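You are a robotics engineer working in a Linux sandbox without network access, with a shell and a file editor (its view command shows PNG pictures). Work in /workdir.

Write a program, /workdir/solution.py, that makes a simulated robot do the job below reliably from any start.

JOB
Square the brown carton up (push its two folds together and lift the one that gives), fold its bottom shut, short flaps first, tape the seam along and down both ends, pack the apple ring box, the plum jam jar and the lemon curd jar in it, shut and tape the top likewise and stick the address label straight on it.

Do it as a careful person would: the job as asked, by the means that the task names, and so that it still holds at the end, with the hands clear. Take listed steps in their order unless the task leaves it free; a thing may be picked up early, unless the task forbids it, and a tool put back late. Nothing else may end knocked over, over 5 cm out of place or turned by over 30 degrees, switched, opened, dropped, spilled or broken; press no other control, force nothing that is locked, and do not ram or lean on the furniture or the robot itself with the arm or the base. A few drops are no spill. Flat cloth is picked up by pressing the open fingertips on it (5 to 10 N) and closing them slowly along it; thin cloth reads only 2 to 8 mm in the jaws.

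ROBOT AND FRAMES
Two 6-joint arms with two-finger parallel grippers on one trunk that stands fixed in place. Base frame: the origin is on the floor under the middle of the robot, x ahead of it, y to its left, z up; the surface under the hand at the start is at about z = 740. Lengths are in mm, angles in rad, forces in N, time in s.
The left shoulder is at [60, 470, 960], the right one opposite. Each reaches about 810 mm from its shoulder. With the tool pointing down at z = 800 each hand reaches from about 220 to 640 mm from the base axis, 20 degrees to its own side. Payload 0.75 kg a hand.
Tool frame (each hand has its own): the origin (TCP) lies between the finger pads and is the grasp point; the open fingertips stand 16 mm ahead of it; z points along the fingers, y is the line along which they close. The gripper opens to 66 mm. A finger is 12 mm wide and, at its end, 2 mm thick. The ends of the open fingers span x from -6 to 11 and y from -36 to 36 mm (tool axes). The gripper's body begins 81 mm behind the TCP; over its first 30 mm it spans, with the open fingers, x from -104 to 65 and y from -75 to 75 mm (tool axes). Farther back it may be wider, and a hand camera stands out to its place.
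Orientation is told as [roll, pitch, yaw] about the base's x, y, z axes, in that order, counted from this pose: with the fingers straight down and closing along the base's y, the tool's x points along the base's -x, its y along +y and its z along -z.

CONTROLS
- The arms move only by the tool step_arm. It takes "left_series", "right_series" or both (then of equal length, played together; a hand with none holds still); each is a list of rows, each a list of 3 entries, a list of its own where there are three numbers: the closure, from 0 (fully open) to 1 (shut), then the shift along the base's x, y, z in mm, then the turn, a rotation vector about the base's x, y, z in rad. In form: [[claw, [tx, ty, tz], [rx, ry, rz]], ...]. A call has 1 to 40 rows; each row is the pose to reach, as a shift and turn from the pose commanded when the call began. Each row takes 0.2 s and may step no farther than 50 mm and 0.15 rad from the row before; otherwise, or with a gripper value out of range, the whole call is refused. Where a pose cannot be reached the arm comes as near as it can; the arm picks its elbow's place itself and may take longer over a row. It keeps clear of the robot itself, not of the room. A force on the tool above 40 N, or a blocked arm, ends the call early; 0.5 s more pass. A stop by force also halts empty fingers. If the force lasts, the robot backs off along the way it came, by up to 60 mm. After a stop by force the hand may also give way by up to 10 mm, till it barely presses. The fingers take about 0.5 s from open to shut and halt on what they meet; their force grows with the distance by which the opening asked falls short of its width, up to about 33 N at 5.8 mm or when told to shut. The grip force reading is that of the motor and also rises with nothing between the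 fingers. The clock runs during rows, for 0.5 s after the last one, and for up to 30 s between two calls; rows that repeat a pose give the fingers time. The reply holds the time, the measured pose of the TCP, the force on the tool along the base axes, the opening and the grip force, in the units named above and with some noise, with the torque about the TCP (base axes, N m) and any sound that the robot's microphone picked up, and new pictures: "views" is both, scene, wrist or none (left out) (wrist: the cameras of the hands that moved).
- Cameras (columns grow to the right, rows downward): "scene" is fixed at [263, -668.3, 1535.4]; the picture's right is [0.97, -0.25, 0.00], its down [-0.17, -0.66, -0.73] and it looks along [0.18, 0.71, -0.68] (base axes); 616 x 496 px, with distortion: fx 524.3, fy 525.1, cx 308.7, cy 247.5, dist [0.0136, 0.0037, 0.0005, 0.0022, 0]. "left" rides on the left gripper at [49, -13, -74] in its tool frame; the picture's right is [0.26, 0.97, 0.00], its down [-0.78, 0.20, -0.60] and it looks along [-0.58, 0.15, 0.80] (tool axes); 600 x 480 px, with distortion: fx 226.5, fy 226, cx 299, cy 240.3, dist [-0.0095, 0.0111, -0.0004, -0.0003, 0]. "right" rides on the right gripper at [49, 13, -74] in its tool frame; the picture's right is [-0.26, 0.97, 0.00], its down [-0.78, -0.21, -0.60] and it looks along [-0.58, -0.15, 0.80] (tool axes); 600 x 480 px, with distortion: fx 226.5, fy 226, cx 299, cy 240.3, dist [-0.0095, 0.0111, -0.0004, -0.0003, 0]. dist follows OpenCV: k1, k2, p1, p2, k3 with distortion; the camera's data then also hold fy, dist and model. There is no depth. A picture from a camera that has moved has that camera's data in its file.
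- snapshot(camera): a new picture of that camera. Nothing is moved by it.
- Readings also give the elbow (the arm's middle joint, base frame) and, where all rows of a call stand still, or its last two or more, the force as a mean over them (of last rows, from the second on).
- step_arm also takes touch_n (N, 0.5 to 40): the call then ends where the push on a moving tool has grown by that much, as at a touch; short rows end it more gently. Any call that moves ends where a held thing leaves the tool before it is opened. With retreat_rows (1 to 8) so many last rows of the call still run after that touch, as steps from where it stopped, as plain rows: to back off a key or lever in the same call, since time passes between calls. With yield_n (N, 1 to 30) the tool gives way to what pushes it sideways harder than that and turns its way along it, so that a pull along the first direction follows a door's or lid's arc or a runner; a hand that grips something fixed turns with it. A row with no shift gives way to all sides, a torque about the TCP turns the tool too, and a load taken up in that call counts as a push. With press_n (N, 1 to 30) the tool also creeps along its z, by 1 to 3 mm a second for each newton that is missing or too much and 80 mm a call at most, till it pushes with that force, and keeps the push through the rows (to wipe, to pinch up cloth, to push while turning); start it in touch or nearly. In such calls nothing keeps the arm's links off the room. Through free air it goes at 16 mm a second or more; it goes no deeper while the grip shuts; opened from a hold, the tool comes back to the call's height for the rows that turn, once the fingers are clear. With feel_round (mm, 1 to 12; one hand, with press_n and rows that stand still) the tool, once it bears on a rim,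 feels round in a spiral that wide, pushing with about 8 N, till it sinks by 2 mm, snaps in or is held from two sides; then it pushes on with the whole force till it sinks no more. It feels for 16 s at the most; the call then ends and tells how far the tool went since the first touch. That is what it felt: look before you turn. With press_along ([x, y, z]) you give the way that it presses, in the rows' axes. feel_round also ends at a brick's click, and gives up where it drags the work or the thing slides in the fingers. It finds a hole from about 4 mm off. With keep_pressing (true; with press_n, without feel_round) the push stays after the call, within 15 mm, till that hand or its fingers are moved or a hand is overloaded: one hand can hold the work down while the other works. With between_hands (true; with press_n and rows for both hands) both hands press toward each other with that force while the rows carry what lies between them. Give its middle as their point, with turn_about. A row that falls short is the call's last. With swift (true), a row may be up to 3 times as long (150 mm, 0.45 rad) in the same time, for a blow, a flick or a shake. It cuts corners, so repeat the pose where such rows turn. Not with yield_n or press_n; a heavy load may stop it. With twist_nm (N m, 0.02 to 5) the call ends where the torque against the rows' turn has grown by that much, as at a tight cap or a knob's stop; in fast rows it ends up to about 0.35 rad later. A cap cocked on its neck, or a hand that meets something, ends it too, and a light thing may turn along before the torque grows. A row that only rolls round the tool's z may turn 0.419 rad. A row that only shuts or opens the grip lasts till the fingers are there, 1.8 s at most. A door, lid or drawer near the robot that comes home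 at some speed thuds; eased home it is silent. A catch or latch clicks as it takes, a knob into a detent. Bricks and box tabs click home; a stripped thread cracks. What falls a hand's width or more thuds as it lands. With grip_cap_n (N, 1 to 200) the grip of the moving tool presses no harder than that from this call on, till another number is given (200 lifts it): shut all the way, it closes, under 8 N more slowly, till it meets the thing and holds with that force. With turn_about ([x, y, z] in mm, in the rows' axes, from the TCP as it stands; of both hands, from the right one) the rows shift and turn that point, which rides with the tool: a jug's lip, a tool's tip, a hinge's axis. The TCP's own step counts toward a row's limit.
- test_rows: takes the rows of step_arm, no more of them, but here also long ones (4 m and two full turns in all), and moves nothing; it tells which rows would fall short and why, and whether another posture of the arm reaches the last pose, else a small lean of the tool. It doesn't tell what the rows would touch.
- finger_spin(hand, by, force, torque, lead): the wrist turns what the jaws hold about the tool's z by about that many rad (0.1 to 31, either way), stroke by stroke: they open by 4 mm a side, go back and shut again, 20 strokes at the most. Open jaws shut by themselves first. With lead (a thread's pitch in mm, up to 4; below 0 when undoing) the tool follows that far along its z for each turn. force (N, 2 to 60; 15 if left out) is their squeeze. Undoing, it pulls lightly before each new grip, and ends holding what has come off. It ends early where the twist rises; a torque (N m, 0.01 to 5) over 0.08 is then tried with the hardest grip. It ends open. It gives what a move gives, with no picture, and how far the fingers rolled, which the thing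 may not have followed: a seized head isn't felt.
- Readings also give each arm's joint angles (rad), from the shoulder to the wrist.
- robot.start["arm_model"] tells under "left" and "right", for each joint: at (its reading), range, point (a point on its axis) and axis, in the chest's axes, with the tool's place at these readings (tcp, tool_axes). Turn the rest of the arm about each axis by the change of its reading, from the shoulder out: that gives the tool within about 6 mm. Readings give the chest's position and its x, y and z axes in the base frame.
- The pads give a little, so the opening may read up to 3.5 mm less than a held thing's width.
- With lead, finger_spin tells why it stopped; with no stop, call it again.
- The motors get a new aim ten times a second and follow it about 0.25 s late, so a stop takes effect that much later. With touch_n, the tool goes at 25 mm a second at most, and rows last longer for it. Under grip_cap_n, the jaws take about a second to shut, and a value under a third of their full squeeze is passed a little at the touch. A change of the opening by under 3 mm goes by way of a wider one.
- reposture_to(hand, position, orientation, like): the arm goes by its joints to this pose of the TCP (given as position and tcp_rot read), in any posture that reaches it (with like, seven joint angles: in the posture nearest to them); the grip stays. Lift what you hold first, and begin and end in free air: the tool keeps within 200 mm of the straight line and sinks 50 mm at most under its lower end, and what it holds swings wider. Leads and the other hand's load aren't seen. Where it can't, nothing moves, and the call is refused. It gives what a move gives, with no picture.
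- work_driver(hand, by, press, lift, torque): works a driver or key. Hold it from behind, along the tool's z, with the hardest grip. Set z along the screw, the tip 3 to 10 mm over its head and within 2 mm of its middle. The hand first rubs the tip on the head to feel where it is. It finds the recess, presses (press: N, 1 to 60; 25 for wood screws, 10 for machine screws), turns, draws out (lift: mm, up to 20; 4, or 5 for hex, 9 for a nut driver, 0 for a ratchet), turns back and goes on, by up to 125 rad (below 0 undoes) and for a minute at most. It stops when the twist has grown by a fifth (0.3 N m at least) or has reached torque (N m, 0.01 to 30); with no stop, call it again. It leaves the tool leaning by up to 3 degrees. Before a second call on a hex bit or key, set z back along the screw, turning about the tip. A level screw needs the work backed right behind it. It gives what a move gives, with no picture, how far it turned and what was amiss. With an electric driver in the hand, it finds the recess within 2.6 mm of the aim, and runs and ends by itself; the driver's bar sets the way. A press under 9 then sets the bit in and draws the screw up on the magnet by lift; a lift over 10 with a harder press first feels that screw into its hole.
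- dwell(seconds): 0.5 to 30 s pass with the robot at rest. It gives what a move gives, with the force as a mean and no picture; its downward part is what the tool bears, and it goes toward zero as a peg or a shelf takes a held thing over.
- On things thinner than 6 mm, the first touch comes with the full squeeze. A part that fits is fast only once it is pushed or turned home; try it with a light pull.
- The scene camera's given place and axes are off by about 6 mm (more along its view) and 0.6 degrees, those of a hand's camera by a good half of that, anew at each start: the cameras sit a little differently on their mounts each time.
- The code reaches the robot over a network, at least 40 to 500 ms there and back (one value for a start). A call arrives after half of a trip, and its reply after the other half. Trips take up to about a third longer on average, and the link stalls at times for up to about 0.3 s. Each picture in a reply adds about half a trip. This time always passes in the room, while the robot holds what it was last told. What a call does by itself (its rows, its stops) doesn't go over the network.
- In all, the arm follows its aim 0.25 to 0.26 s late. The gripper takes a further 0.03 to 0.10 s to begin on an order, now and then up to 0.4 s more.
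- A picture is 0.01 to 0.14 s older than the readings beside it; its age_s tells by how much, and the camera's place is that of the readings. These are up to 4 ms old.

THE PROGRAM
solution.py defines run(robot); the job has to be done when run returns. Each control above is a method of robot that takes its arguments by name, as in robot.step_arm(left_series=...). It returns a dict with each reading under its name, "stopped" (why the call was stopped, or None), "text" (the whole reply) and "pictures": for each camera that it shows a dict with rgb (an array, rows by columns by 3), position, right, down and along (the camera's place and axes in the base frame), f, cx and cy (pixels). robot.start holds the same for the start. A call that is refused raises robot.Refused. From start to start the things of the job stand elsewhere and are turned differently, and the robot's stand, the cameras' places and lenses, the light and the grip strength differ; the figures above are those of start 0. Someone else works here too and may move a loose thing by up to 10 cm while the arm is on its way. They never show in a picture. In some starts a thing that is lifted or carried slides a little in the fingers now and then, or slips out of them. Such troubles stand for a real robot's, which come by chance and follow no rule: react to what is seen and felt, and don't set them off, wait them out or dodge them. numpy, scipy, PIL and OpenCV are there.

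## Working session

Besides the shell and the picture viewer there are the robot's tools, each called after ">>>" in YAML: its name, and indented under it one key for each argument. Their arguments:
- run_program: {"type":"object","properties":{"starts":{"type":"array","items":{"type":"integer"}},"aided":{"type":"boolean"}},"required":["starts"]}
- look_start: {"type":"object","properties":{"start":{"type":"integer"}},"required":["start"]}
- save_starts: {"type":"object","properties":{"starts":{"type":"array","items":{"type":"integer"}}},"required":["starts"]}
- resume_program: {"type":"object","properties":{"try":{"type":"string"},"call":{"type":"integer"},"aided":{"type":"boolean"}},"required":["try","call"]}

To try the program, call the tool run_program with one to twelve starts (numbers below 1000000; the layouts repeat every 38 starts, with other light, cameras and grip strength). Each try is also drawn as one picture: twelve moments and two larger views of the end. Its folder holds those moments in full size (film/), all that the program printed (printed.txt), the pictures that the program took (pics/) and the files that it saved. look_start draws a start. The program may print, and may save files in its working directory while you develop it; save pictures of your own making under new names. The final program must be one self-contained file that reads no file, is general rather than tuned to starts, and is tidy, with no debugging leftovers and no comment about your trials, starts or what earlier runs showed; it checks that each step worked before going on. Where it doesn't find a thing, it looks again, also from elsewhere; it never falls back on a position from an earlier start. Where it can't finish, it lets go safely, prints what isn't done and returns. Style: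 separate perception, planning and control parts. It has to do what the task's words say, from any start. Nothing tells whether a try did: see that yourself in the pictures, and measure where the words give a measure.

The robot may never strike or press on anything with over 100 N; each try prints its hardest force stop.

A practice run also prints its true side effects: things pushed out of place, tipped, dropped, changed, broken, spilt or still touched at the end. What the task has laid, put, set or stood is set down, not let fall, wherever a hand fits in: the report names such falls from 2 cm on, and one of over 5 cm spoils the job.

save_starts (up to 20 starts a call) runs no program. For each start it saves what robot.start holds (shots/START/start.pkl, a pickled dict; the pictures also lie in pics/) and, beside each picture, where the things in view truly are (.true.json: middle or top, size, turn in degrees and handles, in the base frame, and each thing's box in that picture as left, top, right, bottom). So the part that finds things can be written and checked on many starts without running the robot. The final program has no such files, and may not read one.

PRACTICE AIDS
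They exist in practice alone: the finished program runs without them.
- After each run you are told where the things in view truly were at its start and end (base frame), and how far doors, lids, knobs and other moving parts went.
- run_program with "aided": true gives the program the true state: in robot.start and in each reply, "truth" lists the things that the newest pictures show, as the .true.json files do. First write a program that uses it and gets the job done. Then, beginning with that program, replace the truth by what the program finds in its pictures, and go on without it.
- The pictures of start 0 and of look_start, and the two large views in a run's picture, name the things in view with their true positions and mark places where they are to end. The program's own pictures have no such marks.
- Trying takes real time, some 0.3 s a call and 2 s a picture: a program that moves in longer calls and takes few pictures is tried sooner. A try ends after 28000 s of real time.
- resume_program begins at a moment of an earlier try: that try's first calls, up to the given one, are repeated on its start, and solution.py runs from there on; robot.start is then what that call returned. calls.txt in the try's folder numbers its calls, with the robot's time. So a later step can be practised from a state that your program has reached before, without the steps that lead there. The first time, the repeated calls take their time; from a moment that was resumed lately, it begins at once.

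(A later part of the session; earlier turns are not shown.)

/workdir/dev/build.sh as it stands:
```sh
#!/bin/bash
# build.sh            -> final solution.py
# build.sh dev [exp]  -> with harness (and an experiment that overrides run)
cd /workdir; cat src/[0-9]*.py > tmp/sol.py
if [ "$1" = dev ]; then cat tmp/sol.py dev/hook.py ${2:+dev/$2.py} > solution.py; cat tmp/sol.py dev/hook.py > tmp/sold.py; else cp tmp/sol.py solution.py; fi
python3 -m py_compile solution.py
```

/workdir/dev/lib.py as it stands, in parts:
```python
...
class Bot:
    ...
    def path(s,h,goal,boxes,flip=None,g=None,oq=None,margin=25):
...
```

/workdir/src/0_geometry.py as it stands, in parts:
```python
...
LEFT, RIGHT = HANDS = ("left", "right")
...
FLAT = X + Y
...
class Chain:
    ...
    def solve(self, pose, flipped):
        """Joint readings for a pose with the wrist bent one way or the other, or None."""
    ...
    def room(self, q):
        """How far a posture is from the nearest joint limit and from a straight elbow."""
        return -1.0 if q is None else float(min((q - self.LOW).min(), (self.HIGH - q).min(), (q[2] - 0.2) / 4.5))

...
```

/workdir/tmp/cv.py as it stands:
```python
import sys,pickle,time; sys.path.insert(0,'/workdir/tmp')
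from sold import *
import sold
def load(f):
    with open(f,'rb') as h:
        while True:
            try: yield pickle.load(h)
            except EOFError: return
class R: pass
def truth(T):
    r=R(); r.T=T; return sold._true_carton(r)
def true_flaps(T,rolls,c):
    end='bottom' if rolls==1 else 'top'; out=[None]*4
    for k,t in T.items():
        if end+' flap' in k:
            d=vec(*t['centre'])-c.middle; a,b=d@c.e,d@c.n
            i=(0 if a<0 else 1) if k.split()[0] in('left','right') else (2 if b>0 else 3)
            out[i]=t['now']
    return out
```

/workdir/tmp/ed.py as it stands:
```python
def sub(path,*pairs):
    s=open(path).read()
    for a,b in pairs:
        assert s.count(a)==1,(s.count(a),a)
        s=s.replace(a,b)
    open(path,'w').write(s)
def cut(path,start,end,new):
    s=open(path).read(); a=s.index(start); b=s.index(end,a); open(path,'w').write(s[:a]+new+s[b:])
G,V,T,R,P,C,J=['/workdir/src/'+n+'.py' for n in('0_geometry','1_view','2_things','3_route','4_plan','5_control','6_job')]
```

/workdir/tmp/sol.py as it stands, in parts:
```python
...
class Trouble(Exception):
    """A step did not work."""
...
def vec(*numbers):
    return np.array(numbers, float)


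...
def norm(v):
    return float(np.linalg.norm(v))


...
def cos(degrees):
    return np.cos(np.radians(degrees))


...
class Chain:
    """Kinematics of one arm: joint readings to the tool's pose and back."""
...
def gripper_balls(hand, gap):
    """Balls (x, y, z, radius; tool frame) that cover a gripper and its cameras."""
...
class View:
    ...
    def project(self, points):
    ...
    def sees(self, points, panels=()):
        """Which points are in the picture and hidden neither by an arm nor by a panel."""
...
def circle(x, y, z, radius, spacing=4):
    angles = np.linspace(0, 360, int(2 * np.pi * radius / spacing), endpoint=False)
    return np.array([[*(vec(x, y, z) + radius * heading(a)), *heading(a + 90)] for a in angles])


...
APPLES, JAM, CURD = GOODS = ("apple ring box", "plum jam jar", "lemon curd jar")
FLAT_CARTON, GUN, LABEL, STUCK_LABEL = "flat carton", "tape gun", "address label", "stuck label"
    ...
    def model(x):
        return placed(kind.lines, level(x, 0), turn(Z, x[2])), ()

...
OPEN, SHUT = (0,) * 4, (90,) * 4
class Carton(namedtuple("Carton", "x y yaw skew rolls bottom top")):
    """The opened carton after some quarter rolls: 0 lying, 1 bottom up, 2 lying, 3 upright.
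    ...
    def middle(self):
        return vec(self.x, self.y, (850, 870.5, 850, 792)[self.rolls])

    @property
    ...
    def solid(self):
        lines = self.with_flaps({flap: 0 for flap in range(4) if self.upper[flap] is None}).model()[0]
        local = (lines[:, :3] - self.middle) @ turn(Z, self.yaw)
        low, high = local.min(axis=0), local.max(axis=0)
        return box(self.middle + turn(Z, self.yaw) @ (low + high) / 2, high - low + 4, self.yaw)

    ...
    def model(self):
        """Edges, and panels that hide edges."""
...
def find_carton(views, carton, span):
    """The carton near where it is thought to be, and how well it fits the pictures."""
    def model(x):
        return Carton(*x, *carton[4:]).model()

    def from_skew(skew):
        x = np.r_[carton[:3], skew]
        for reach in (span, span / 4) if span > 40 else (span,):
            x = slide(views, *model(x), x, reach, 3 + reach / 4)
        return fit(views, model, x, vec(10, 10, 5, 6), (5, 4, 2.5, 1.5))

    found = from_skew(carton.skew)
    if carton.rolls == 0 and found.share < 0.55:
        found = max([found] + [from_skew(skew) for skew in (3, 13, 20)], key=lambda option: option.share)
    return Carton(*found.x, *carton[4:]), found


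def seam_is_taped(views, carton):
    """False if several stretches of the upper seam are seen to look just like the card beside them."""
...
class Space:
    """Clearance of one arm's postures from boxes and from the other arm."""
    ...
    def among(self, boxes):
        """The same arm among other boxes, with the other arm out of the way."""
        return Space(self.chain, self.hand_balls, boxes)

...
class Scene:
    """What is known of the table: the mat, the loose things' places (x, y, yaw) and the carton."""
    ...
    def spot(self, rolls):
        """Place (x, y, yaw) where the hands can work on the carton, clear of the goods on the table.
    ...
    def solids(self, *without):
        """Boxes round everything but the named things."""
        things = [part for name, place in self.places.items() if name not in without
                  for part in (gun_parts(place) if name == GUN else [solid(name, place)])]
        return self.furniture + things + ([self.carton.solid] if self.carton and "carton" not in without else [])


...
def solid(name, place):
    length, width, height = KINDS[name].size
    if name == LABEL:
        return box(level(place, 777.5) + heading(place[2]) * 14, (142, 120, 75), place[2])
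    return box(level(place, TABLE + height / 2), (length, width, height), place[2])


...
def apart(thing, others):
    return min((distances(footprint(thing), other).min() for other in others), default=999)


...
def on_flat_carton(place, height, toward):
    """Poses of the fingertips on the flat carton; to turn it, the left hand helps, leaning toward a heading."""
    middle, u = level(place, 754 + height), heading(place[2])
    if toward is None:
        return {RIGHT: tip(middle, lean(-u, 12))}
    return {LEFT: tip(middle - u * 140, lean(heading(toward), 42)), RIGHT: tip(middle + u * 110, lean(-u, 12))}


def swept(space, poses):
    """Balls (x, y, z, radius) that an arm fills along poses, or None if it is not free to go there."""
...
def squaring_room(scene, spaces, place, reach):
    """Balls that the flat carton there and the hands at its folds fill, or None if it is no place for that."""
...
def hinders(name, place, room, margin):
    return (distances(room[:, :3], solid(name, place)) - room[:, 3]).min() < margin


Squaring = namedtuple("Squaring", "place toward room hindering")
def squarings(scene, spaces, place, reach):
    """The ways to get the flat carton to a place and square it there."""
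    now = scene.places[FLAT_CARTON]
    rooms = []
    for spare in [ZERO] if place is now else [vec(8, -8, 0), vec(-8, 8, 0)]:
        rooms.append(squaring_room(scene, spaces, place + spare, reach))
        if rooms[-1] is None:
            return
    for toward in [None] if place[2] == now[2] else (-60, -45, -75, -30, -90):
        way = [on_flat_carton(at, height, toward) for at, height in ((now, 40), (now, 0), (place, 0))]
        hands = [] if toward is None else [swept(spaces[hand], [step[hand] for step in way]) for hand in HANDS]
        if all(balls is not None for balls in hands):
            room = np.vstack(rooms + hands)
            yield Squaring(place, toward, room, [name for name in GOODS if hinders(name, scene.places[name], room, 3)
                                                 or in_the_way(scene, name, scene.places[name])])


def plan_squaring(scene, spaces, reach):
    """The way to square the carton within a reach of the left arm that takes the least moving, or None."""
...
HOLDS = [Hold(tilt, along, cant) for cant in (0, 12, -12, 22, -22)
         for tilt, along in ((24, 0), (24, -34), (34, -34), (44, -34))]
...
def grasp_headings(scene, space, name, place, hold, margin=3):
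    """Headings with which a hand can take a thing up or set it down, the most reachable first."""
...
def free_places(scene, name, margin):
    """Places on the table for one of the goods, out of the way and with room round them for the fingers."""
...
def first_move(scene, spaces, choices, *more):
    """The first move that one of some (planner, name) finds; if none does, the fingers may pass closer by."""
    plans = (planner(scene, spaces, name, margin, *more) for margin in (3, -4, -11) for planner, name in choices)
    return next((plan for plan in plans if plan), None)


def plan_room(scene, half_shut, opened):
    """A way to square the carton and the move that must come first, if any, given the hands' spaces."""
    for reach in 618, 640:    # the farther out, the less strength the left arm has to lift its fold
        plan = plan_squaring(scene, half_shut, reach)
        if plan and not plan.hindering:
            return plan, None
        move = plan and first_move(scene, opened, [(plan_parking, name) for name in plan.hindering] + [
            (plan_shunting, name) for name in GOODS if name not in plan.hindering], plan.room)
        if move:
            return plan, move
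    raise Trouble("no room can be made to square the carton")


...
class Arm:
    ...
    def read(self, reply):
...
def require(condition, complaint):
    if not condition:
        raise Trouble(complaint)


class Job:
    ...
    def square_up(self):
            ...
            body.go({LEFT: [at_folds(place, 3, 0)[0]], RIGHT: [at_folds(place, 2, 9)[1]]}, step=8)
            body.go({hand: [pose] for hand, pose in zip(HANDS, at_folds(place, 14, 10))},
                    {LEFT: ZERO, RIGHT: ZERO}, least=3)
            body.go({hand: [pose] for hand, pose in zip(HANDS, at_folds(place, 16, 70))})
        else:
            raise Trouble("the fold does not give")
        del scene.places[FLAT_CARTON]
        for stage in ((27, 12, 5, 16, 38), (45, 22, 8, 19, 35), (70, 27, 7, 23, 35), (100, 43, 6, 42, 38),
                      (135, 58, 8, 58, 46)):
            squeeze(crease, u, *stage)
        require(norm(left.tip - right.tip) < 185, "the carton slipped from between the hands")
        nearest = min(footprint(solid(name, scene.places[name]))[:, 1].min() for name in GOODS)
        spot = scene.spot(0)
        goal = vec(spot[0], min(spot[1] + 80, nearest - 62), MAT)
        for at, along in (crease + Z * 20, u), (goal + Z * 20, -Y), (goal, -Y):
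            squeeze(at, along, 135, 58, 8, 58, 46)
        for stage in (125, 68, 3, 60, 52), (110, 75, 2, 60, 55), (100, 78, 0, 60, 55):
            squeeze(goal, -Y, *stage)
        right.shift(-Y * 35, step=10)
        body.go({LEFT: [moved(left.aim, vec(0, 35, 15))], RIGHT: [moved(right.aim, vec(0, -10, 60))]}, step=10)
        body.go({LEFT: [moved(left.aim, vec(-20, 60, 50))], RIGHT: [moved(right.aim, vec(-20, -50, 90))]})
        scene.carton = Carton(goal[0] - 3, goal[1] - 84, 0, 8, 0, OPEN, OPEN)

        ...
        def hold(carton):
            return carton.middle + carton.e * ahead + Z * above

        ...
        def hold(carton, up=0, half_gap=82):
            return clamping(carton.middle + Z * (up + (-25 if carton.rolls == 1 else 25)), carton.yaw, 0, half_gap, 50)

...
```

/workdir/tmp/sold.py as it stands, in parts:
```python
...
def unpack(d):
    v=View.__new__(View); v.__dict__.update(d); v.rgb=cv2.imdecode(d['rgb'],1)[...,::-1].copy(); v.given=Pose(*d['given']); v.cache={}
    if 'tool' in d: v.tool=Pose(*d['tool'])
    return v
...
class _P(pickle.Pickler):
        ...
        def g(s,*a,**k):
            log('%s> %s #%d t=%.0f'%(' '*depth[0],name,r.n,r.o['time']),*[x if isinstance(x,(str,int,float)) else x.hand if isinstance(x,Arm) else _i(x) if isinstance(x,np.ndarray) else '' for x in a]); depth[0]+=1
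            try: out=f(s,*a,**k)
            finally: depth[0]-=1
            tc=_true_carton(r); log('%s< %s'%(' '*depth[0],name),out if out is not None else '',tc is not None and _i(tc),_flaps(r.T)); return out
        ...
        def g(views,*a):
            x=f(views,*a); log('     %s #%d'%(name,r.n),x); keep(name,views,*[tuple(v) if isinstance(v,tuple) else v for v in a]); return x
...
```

```bash
cd /workdir; for s in 76 82 92; do echo == $s; W=130 tmp/L 077_start$s '< lift_fold' | sed -n '10,17p'; done; grep -i "left wall turns" -r runs/077_start93/*.txt | head -2 | cut -c1-200; ls runs/077_start93; python3 - <<'EOF'
import sys; sys.path.insert(0,'/workdir/tmp')
from cv import *
ims=[]
for r in load('/workdir/data/077/93/views.pkl'):
    if r[0]=='carton' and r[5]==24:
        views=[unpack(v) for v in r[2]]; t=truth(r[3]); c=Carton(t[0]+2,t[1]+2,t[3],20,0,OPEN,OPEN); row=[]
        for v in views:
            im=v.rgb[...,::-1].copy(); L,P=c.model(); s=v.sees(L[:,:3],P)
            for u in v.project(L[s,:3]): cv2.circle(im,(int(u[0]),int(u[1])),1,(0,0,255),-1)
            row.append(im[:480,:600])
        ims.append(np.hstack(row))
cv2.imwrite('/workdir/tmp/g.png',np.vstack(ims))
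EOF
```

```text
== 76
 #99 squeeze:1978 l[390 77 920] m[2 3 -4] F[0 10 5] g40 r[390 -80 897] m[2 -0 1] F[2 -10 3] g40
 #100 squeeze:1978 l[387 41 936] m[5 5 -2] F[-4 4 1] g40 r[388 -126 877] m[4 -5 -1] F[2 -0 1] g40
 #101 squeeze:1978 l[389 18 945] m[3 3 -2] F[-2 4 0] g40 r[389 -170 833] m[3 -4 -1] F[1 -0 1] g40
 #102 squeeze:1978 l[393 10 949] m[-1 0 -4] F[-3 4 1] g40 r[391 -191 799] m[1 -1 1] F[1 -1 1] g40
 #103 square_up:2007 l[393 10 949] m[-1 0 -4] F[-3 3 0] g40 r[391 -226 800] m[1 -1 1] F[3 1 -4] g40
 #104 square_up:2008 l[390 44 963] m[2 2 -2] F[3 -3 -2] g40 r[391 -236 860] m[1 -1 1] F[2 1 -3] g40
 #105 square_up:2009 l[372 104 1013] m[0 2 -2] F[4 -3 -1] g40 r[370 -286 950] m[2 -1 1] F[0 0 -3] g40
< square_up  [390 -110 850 0 84] lw=84
== 82
 #117 squeeze:1978 l[391 70 915] m[1 2 2] F[-1 10 6] g40 r[390 -85 899] m[2 -2 -1] F[2 -9 3] g39
 #118 squeeze:1978 l[389 35 933] m[3 4 1] F[-3 4 2] g39 r[390 -134 877] m[2 -4 -1] F[1 -1 4] g39
 #119 squeeze:1978 l[389 13 942] m[3 1 0] F[-4 4 1] g40 r[390 -177 833] m[2 -5 -0] F[2 -0 2] g39
 #120 squeeze:1978 l[391 3 945] m[1 -0 1] F[-4 4 1] g40 r[392 -196 798] m[0 -2 2] F[1 0 -1] g39
 #121 square_up:2007 l[392 3 945] m[0 -0 0] F[-3 2 1] g40 r[392 -231 799] m[-0 -3 1] F[3 1 -4] g39
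 #122 square_up:2008 l[390 37 958] m[2 1 3] F[4 -4 -2] g40 r[392 -241 860] m[-0 -3 1] F[3 1 -4] g39
 #123 square_up:2009 l[371 98 1009] m[1 0 2] F[4 -3 -0] g40 r[371 -291 950] m[1 -2 0] F[1 1 -2] g39
< square_up  [395 -133 848 0 78] lw=78
== 92
 #114 squeeze:1978 l[390 77 918] m[2 0 -2] F[-4 16 11] g41 r[389 -79 898] m[3 -3 0] F[-2 -14 7] g40
 #115 squeeze:1978 l[388 40 933] m[4 4 1] F[-4 4 2] g40 r[385 -125 874] m[7 -8 2] F[1 0 1] g40
 #116 squeeze:1978 l[388 17 939] m[4 2 4] F[-4 4 1] g40 r[388 -172 831] m[4 -5 1] F[2 0 3] g40
 #117 squeeze:1978 l[391 9 943] m[1 -1 2] F[-4 4 -0] g40 r[389 -191 797] m[3 -2 3] F[-1 -0 1] g40
 #118 square_up:2007 l[392 9 944] m[0 -1 2] F[-2 4 1] g40 r[389 -226 798] m[3 -3 3] F[3 0 -4] g40
 #119 square_up:2008 l[390 42 957] m[2 2 4] F[4 -4 -2] g40 r[389 -236 857] m[3 -2 4] F[1 1 -4] g40
 #120 square_up:2009 l[370 103 1008] m[2 1 3] F[4 -4 -1] g40 r[370 -286 948] m[2 -3 2] F[0 1 -4] g40
< square_up  [390 -88 850 0 86] lw=86
calls.txt
film.png
log.txt
printed.txt
solution.py
state.pkl
views.pkl
```

View /workdir/tmp/g.png

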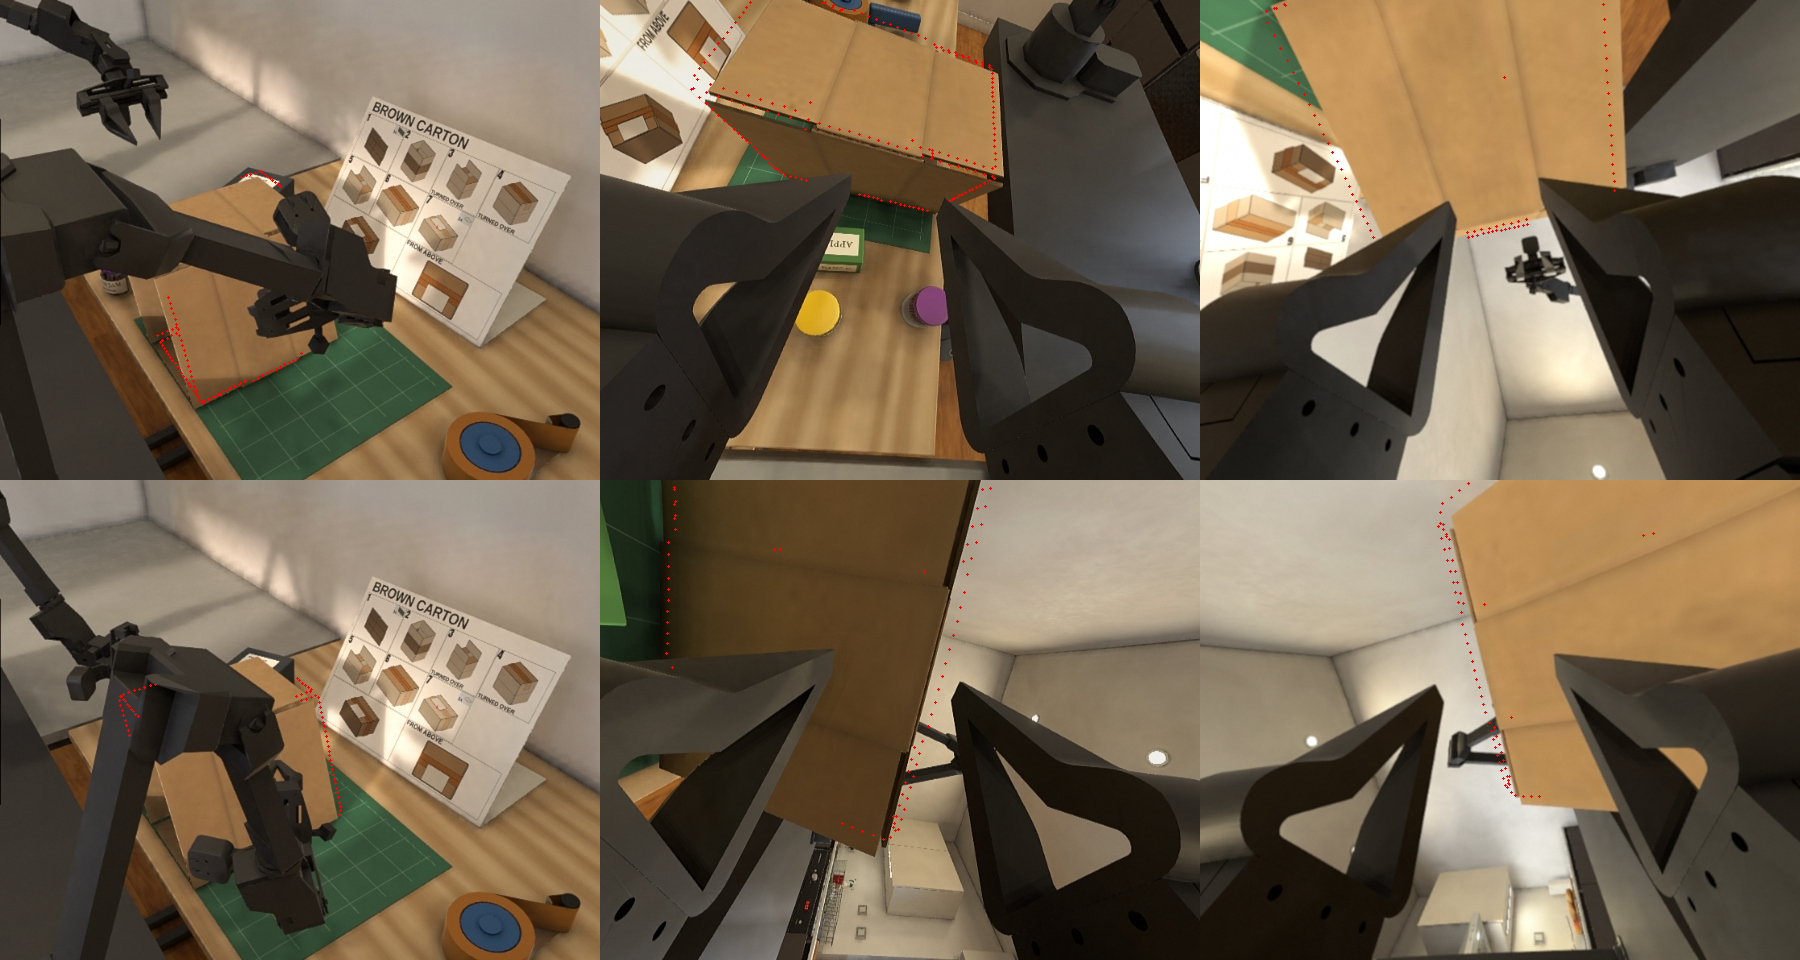

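```bash
cd /workdir/tmp; cat > e84.py <<'EOF'
from ed import *
sub(T,('''        return vec(self.x, self.y, (850, 870.5, 850, 792)[self.rolls])
''','''        return vec(self.x, self.y, (743.3 + self.LONG * cos(self.skew), 870.5, 850, 792)[self.rolls])
'''))
sub(J,('''                      (135, 58, 8, 58, 46)):
''','''                      (135, 58, 8, 58, 46), (144, 59, 8, 60, 48)):
'''),('''require(norm(left.tip - right.tip) < 185, "the carton slipped''','''require(norm(left.tip - right.tip) < 165, "the carton slipped'''),
('goal[1] - 84, 0, 8, 0, OPEN','goal[1] - 84, 0, 4, 0, OPEN'),)
sub(T,('for skew in (3, 13, 20)]','for skew in (-3, 11, 18)]'))
EOF
python3 e84.py; cd ..; dev/build.sh dev x3; for s in 82 111 109; do grep -m1 "< roll" data/077/$s/log.txt; done; cd tmp; cat > t3.py <<'EOF'
from cv import *
for n in 93,92:
  for r in load(f'/workdir/data/077/{n}/views.pkl'):
    if r[0]=='carton' and r[5]==24 and r[4][4]==0:
        views=[unpack(v) for v in r[2]]; c,f=find_carton(views,Carton(*r[4]),24); print(n,r[1],np.round(r[4][:4]),f.x.round(),f[1:],truth(r[3]))
EOF
python3 t3.py; cat a8.py; grep -n "find #\|FAIL\|> move" ../data/077/91/log.txt | cut -c1-120 | tail -22
```

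```text
< roll  [392 -124 871 -18 90] lw=90
< roll  [395 -126 871 -18 90] lw=88
< roll  [398 -124 871 -18 90] lw=90
93 125 [ 389. -124.    0.    8.] [ 390. -111.   -1.   19.] (np.float64(0.4783861671469741), 166) [ 399.  -111.5  844.    -0.6   70. ]
93 134 [ 388. -105.   -0.   20.] [ 394. -108.   -1.   21.] (np.float64(0.6582914572864321), 131) [ 399.  -111.5  844.    -0.6   70. ]
92 123 [ 389. -126.    0.    8.] [384. -96.  -0.   8.] (np.float64(0.45918367346938777), 225) [390.  -88.5 850.5   0.   86. ]
92 132 [387. -88.  -0.   4.] [386. -88.  -0.   4.] (np.float64(0.7535816618911175), 263) [390.  -88.5 850.5   0.   86. ]
import sys; sys.path.insert(0,'/workdir/tmp')
from sol import *
import pickle
np.set_printoptions(precision=0,suppress=True)
T,m=pickle.load(open('/workdir/data/layouts.pkl','rb'))[23]
sc=Scene(m)
for nm in GOODS+(LABEL,): sc.places[nm]=vec(*T[nm]['centre'][:2],wrapped(T[nm]['yaw']+90*(nm==LABEL),180))
sc.places[FLAT_CARTON]=vec(522,-297,-90)
for hand in HANDS:
    ch=Chain(hand); sp=Space(ch,gripper_balls(hand,66),sc.solids(APPLES))
    for hold in HOLDS[:8]:
        for tw in (0,180):
            p=grasp(APPLES,sc.places[APPLES],sc.places[APPLES][2]+tw,hold)
            qs=[ch.solve(moved(p,Z*z),False) for z in (0,35,70)]
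            if all(q is not None for q in qs): print(hand,hold,tw,[round(np.degrees(q[2])-11.3) for q in qs],[round(q[4],2) for q in qs],sp.clearance(np.array(qs)))
4:     find #39 flat carton [473 -255 -104] err [-4.9 -0.1  0.1] true [478 -255 -104 744 0]
5:     find #39 tape gun [485 -607 3] err [-0.8 -0.4 -0. ] true [486 -607 3 769 0]
6:     find #39 address label [553 97 -6] err [-3.4 -0.6 -0. ] true [556 98 -6 815 0]
7:     find #39 apple ring box [405 171 -7] err [-4.5 -0.7  0.1] true [410 172 173 771 0]
8:     find #39 plum jam jar [414 59 -0] err [-4.2 -0.8 -0. ] true [418 60 -163 775 0]
9:     find #39 lemon curd jar [325 23 -0] err [-4.2 -0.3  0. ] true [329 23 147 775 0]
14:     find #44 flat carton [472 -255 -104] err [-5.5 -0.4  0. ] true [478 -255 -104 744 0]
15:     find #44 tape gun [485 -607 3] err [-1.4  0.2 -0. ] true [486 -607 3 769 0]
16:     find #44 address label [552 97 -6] err [-4.  -0.7 -0.1] true [556 98 -6 815 0]
17:     find #44 apple ring box [406 171 -7] err [-4.2 -0.7  0.1] true [410 172 173 771 0]
18:     find #44 plum jam jar [414 60 0] err [-4.4 -0.4 -0. ] true [418 60 -163 775 0]
19:     find #44 lemon curd jar [325 22 -0] err [-4.4 -0.7  0. ] true [329 23 147 775 0]
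21:FAIL no room can be made to square the carton make_room:1929/plan_room:1258
```

```bash
cd /workdir; for f in data/07*/*/log.txt; do grep -q "< roll" $f && { echo -n "$(echo $f | cut -d/ -f3): $(grep -m1 '< square_up' $f | grep -o 'lw=.*') $(grep -m1 '< roll' $f| grep -o 'lw=.*') $(grep -m1 '< fold_near' $f| grep -o 'lw=.*'); "; }; done
```

```text
(no output)
```

```bash
cd /workdir; sed -i 's/(144, 59, 8, 60, 48)/(141, 59, 8, 59, 47)/; s/right.tip) < 165, "the carton slipped/right.tip) < 172, "the carton slipped/' src/6_job.py; dev/build.sh dev x3; cd tmp; cat > a10.py <<'EOF'
import sys,time; sys.path.insert(0,'/workdir/tmp')
from sol import *
np.set_printoptions(precision=0,suppress=True)
sc=Scene(vec(488,-247.2,742))
sc.places={FLAT_CARTON:vec(472,-255,-104),GUN:vec(485,-607,3),LABEL:vec(552,97,-6),APPLES:vec(406,171,-7),JAM:vec(414,60,0),CURD:vec(325,22,0)}
hs={h:Space(Chain(h),gripper_balls(h,40),sc.solids()) for h in HANDS}
sp={h:Space(Chain(h),gripper_balls(h,66),sc.solids()) for h in HANDS}
print(sc.edge,sc.spot(0))
for reach in 618,640:
    t=time.time(); plan=plan_squaring(sc,hs,reach); print(plan and (plan.place,plan.toward,plan.hindering),time.time()-t)
    for n in GOODS:
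        fp=list(free_places(sc,n,3)); ok=[p for p in fp if not hinders(n,p,plan.room,8)]
        print(n,len(fp),len(ok),ok[:3],[(h,hold.tilt,hold.cant,len(grasp_headings(sc,sp[h],n,sc.places[n],hold,-11))) for hold in HOLDS[:4] for h in HANDS])
        print('  ',first_move(sc,sp,[(plan_parking,n)],plan.room),first_move(sc,sp,[(plan_shunting,n)],plan.room))
EOF
python3 a10.py | cut -c1-330
```

```text
286.0 [ 392. -120.    0.]
None 2.0955915451049805Traceback (most recent call last):
  File "/workdir/tmp/a10.py", line 12, in <module>
    fp=list(free_places(sc,n,3)); ok=[p for p in fp if not hinders(n,p,plan.room,8)]
                                                                       ^^^^^^^^^
AttributeError: 'NoneType' object has no attribute 'room'
```

```bash
cd /workdir/tmp; cat > a11.py <<'EOF'
exec(open('a10.py').read().split('for reach in')[0])
now=sc.places[FLAT_CARTON]
S={h:s.among(sc.solids(FLAT_CARTON,*GOODS)[1:]) for h,s in hs.items()}
for reach in 618,640:
  for yaw in -104,-98,-90,-82:
    ok=[(x,y) for x in range(340,500,20) for y in range(-310,30,12) if all(squaring_room(sc,S,vec(x,y,yaw)+d,reach) is not None for d in (vec(8,-8,0),vec(-8,8,0)))]
    print(reach,yaw,len(ok),ok[:4])
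for tw in (-60,-45,-75,-30,-90):
    for h in HANDS:
        way=[on_flat_carton(now,z,tw)[h] for z in (40,0)]
        qs=[S[h].chain.solve(p,False) for p in way]
        print(tw,h,[round(S[h].chain.room(q),2) for q in qs],swept(S[h],way) is not None,end='; ')
print(norm(FLAT*(on_flat_carton(now,0,-60)[LEFT].p-Chain(LEFT).shoulder)))
EOF
python3 a11.py; grep -n "def room" -A12 ../src/0_geometry.py;  grep -n "def solve" -A22 ../src/0_geometry.py
```

```text
286.0 [ 392. -120.    0.]
618 -104 0 []
618 -98 8 [(380, -214), (380, -202), (380, -190), (380, -178)]
618 -90 16 [(380, -238), (380, -226), (380, -214), (380, -202)]
618 -82 20 [(380, -250), (380, -238), (380, -226), (380, -214)]
640 -104 0 []
640 -98 10 [(380, -226), (380, -214), (380, -202), (380, -190)]
640 -90 22 [(380, -250), (380, -238), (380, -226), (380, -214)]
640 -82 26 [(380, -274), (380, -262), (380, -250), (380, -238)]
-60 left [0.02, -0.06] False; -60 right [0.39, 0.4] True; -45 left [0.02, -0.06] False; -45 right [0.39, 0.4] True; -75 left [-1.0, -1.0] False; -75 right [0.39, 0.4] True; -30 left [-1.0, -1.0] False; -30 right [0.39, 0.4] True; -90 left [-1.0, -1.0] False; -90 right [0.39, 0.4] True; 728.2328791254849
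191:    def room(self, q):
192-        """How far a posture is from the nearest joint limit and from a straight elbow."""
193-        return -1.0 if q is None else float(min((q - self.LOW).min(), (self.HIGH - q).min(), (q[2] - 0.2) / 4.5))
194-
195-    def balls(self, q, hand_balls):
196-        """Middles and radii of balls that cover the arm and its hand."""
197-        elbow, wrist, p, R = self.links(np.atleast_2d(q))
198-        k = np.linspace(0, 1, 7)[:, None]
199-        middles = np.concatenate([self.shoulder + k[3:6] * (elbow - self.shoulder)[:, None],
200-                                  elbow[:, None] + k * (wrist - elbow)[:, None],
201-                                  p[:, None] + hand_balls[:, :3] @ R.transpose(0, 2, 1)], axis=1)
202-        return middles, np.r_[np.full(10, 38.0), hand_balls[:, 3]]
203-
169:    def solve(self, pose, flipped):
170-        """Joint readings for a pose with the wrist bent one way or the other, or None."""
171-        w = pose.p - pose.R[:, 2] * self.HAND - self.shoulder
172-        upper, crook = norm(self.UPPER_ARM), np.arctan2(self.UPPER_ARM[0], self.UPPER_ARM[2])
173-        cosine = (w @ w - upper ** 2 - self.FOREARM ** 2) / (2 * upper * self.FOREARM)
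174-        if abs(cosine) > 1:
175-            return None
176-        bend, waist = np.arccos(cosine), np.arctan2(w[1], w[0])
177-        shoulder = (np.arctan2(np.hypot(w[0], w[1]), w[2]) - crook
178-                    - np.arctan2(self.FOREARM * np.sin(bend), upper + self.FOREARM * cosine))
179-        M = (about(2, waist) @ about(1, shoulder + bend + crook)).T @ pose.R
180-        roll, twist = np.arctan2(M[1, 2], M[0, 2]), np.arctan2(M[2, 1], -M[2, 0])
181-        pitch = np.arccos(np.clip(M[2, 2], -1, 1))
182-        if flipped:
183-            roll, pitch, twist = roll + np.pi, -pitch, twist + np.pi
184-        q = vec(self.sign * waist, shoulder, bend + crook, self.sign * roll, pitch, self.sign * twist)
185-        return wrapped(q - self.offsets, 2 * np.pi)
186-
187-    def nearest(self, pose, near):
188-        found = [q for q in (self.solve(pose, False), self.solve(pose, True)) if q is not None]
189-        return min(found, key=lambda q: np.abs(q - near).sum(), default=None)
190-
191-    def room(self, q):
```

```bash
cd /workdir/tmp; cat > e85.py <<'EOF'
from ed import *
sub(P,('''    raise Trouble("no room can be made to square the carton")
''','''    now = scene.places[FLAT_CARTON]
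    for aside in 30, 0, -15:    # the right hand alone can draw it to where the left one reaches it
        place = vec(max(380, scene.edge + 95), now[1] + aside, now[2])
        if norm(place - now) > 20 and apart(solid(FLAT_CARTON, place), scene.solids(FLAT_CARTON)[1:]) > 12:
            return Squaring(place, None, None, []), None
    raise Trouble("no room can be made to square the carton")
'''))
EOF
python3 e85.py; cd ..; dev/build.sh dev x3; cd tmp; cat > a12.py <<'EOF'
exec(open('a10.py').read().split('for reach in')[0])
for i in range(8):
    hs={h:Space(Chain(h),gripper_balls(h,40),sc.solids()) for h in HANDS}
    sp={h:Space(Chain(h),gripper_balls(h,66),sc.solids()) for h in HANDS}
    plan,move=plan_room(sc,hs,sp); print(plan.place,plan.toward,plan.hindering,move and (move.name,move.hand,move.place))
    if move: sc.places[move.name]=move.place
    elif plan.place is sc.places[FLAT_CARTON]: break
    else: sc.places[FLAT_CARTON]=plan.place
EOF
python3 a12.py; cat ../dev/sim.py; cat fs2.sh
```

```text
286.0 [ 392. -120.    0.]
[ 381. -255. -104.] None [] None
[ 380. -238.  -90.] -45 ['lemon curd jar'] ('lemon curd jar', 'left', array([331., 102.,   0.]))
[ 380. -238.  -90.] -45 [] None
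[ 380. -238.  -90.] None [] None
"""offline kinematic dry run of the whole job over layouts: python3 dev/sim.py [layouts] ; V=1 verbose"""
import sys,os,traceback; sys.path.insert(0,'/workdir/tmp')
import sol as S, pickle, numpy as np, time
from sol import *
np.set_printoptions(precision=0,suppress=True,linewidth=200)
W=pickle.load(open('/workdir/data/layouts.pkl','rb')); VERB=int(os.environ.get('V',0))
class Robot:
    class Refused(Exception): pass
    def reposture_to(s,**k): s.jumps+=1; raise s.Refused()
def where():
    return '/'.join('%s:%d'%(f.name,f.lineno) for f in traceback.extract_stack() if f.filename.endswith('sol.py') and f.lineno>JOB0)[-60:]
JOB0=[i for i,l in enumerate(open('/workdir/tmp/sol.py')) if l.startswith('class Job')][0]
BEND={}
def dry(n,jit=0):
    BEND.clear()
    T,m=W[n]; r=Robot(); r.jumps=0; r.start=pickle.load(open(f'/workdir/shots/{n}/start.pkl','rb')); j=Job(r); b=j.body; clock=[0,0]; low={}; notes=[]; rng=np.random.default_rng(jit)
    def send(rows):
        k=len(next(iter(rows.values()))); clock[0]+=.2*k+.8; Q={h:np.array([x.goal for x in rows[h]]) if h in rows else np.tile(a.goal,(k,1)) for h,a in b.arms.items()}
        B={h:a.chain.balls(Q[h],a.shape(rows[h][-1].closure if h in rows else None)) for h,a in b.arms.items()}
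        d=(np.linalg.norm(B[LEFT][0][:,:,None]-B[RIGHT][0][:,None],axis=3)-B[LEFT][1][:,None]-B[RIGHT][1]).min(); D={'arms':d}
        for h in rows:
            a=b.arms[h]; P,rad=B[h]; keep=np.r_[np.ones(10,bool),a.shape()[:,2]<-20] ; keep[28:]=False
            D[h[0]+'-plat']=Space(a.chain,a.shape(),[]).clearance(Q[h]).min()-8
            if j.scene:
                D[h[0]+'-leaf']=(distances(P,j.scene.furniture[2])-rad).min()
                D[h[0]+'-table']=(distances(P,j.scene.furniture[0])-rad)[:,keep].min()
                for nm,pl in j.scene.places.items():
                    if nm!=FLAT_CARTON and not(nm==GUN and (j.in_hand or 'gun' in where())) and not(nm in GOODS and ('transfer' in where() or 'reach_for' in where())) and not (nm==LABEL and 'label' in where()): D[h[0]+'-'+nm[:5]]=min((distances(P,x)-rad).min() for x in (gun_parts(pl) if nm==GUN else [solid(nm,pl)]))
                c=j.scene.carton
                if c and c.rolls and 'fold' not in where() and 'put_in' not in where(): D[h[0]+'-cart']=(distances(P,c.solid)-rad)[:,keep].min()
            bend=np.degrees(Q[h][:,2].min())-11.3; w=where().split('/'); kk=h[0]+':'+(w[-2] if 'travel' in w[-1] else w[-1]).split(':')[0]; BEND[kk]=min(BEND.get(kk,999),bend)
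            if 'travel' not in where(): D[h[0]+'-room']=min(min(a.chain.room(q),abs(q[4])-.17) for q in Q[h])*100-1
            a.command,a.closure,a.goal,a.way,a.push=rows[h][-1]; a.q=a.goal; a.gap=66*(1-a.closure)
            if a.closure==1 and (('transfer' in where() or 'reach_for' in where()) or len(a.held)): a.gap=48 if j.in_hand is None else 22
        if 'roll_along' in where() or 'roll_to' in where(): b.sounds.append('rip')
        if VERB>1: print(where(),{k:round(v) for k,v in D.items() if v<20},*[np.degrees(Q[h][-1]) for h in rows])
        for k,v in D.items():
            if v<3 and v<low.get(k,(99,))[0]: low[k]=(v,where().split('/')[-1])
    b.send=send
    def req(c,t):
        if 'no free' in t or 'reach' in t or 'cannot' in t or 'no room' in t: REQ(c,t)
    S.require=req
    lf=j.lift_fold
    def survey():
        R_=np.random.default_rng(n+100*jit)
        j.scene=sc=Scene(level(T.get('mat',m),0))
        for nm in GOODS+(LABEL,): sc.places[nm]=vec(*T[nm]['centre'][:2],wrapped(T[nm]['yaw']+90*(nm==LABEL),180))
        g=T.get('blue tape gun',dict(centre=[m[0]+R_.uniform(0,75),m[1]-R_.uniform(305,350)],yaw=R_.uniform(-5,23))); sc.places[GUN]=vec(*g['centre'][:2],g['yaw'])
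        c=T.get('brown carton',dict(centre=[m[0]-10,m[1]+70,0],yaw=-100)); sc.places[FLAT_CARTON]=vec(*(vec(*c['centre'])+heading(c['yaw'])*80)[:2],c['yaw'])
        j.rest(j.right); j.rest(j.left)
    j.survey=survey
    def look(*a,**k): clock[1]+=2; return 0
    def lookc(*a,**k):
        clock[1]+=3; c=j.scene.carton
        if jit and 'centre' in where() and 'reach' not in where() and norm(c[:3]-j.scene.spot(c.rolls))<1: d=rng.uniform(-1,1,3)*(16,16,5); j.scene.carton=c._replace(x=c.x+d[0],y=c.y+d[1],yaw=c.yaw+d[2])
        return 0
    S.seam_is_taped=lambda *a:True; j.pictures=lambda *a:[]; j.look_again=look; j.look_at_carton=lookc; j.look_at_gun=lambda:True; j.find_near=lambda *a:None; j.search=lambda *a:None; b.snapshot=lambda n:None; S.find=lambda *a:vec(0,0,-30)
    for nm in('move','slide_flat_carton'):
        def wrap(f,nm=nm):
            def g(*a):
                p=dict(j.scene.places); f(*a); k=a[0].name if nm=='move' else FLAT_CARTON; notes.append('%s%s>%s%s'%(k[:4],p[k],j.scene.places[k],a[0].hand[0]+str(HOLDS.index(a[0].hold)) if nm=='move' else str(a[1] or '')))
            return g
        setattr(j,nm,wrap(getattr(j,nm)))
    t0=time.time(); res='ok'
    for what,step in j.steps():
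        if VERB: print('==',what,int(clock[0]))
        try: step()
        except Trouble as e: res='FAIL %s: %s @%s'%(what,e,'/'.join('%s:%d'%(f.name,f.lineno) for f in traceback.extract_tb(e.__traceback__) if f.lineno>JOB0)); break
    if os.environ.get('B'): return print(n,res,' '.join('%s=%d'%kv for kv in BEND.items() if kv[1]<32),flush=True)
    print(n,res,'t=%d pics=%d jumps=%d cpu=%d'%(*clock,r.jumps,time.time()-t0),' '.join('%s:%d@%s'%(k,*v) for k,v in low.items()),*(notes if os.environ.get('N') else ()),flush=True)
REQ=S.require
for n in list(map(int,sys.argv[1:])) or range(38): dry(n,int(os.environ.get('J',0)))
cat "$@" | sed 's/\. */ /g; s/ \(arms:-7\|l-room:2\|l-cart:-12\|.-cart:-4\|r-cart:-14\|l-cart:-29\|l-room:-1\)@[a-z_:0-9]*//g; s/ r-room:-[0-9]*@roll_to:[0-9]*//; s/pics=.*cpu=/c/; s/ [a-z]-[a-z ]*:[012]@[a-z_:0-9]*//g; s/:[0-9][0-9][0-9][0-9]//g; s/  */ /g; s/\[ /[/g; s/ \]/]/g' | cut -c1-${W:-260}
```

```bash
cd /workdir; (N=1 python3 dev/sim.py 15 > tmp/s1.txt 2>&1 &  N=1 python3 dev/sim.py 9 > tmp/s2.txt 2>&1; wait); W=200 sh tmp/fs2.sh tmp/s1.txt tmp/s2.txt; cd tmp; cat > t4.py <<'EOF'
from cv import *
import glob
for f in sorted(glob.glob('/workdir/data/077/*/views.pkl')):
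    o=[]
    for r in load(f):
        if r[0]=='seam_is_taped': o.append((r[1],bool(seam_is_taped([unpack(r[2][0])],Carton(*r[4])))))
    if o: print(f[-14:-10],o)
EOF
python3 t4.py; rm -rf src_081; cp -r ../src src_081; cd ..; dev/build.sh dev x3
```

```text
15 ok t=1115 c26 r-plat:-4@travel l-plum :-15@clamp lemo[329 23 -33]>[319 102 0]l0 flat[452 -257 -100]>[400 -226 -90]-45 appl[410 172 -7]>[319 66 -90]l0
9 ok t=1109 c22 r-plat:-4@travel lemo[307 194 69]>[311 54 0]l0 plum[413 193 11]>[311 54 0]l0 appl[557 87 -64]>[311 54 -30]l0
/111 [(269, True), (381, True), (463, True), (544, True), (626, True)]
7/80 [(241, True), (621, True)]
7/92 [(287, True), (369, True), (450, False)]
```

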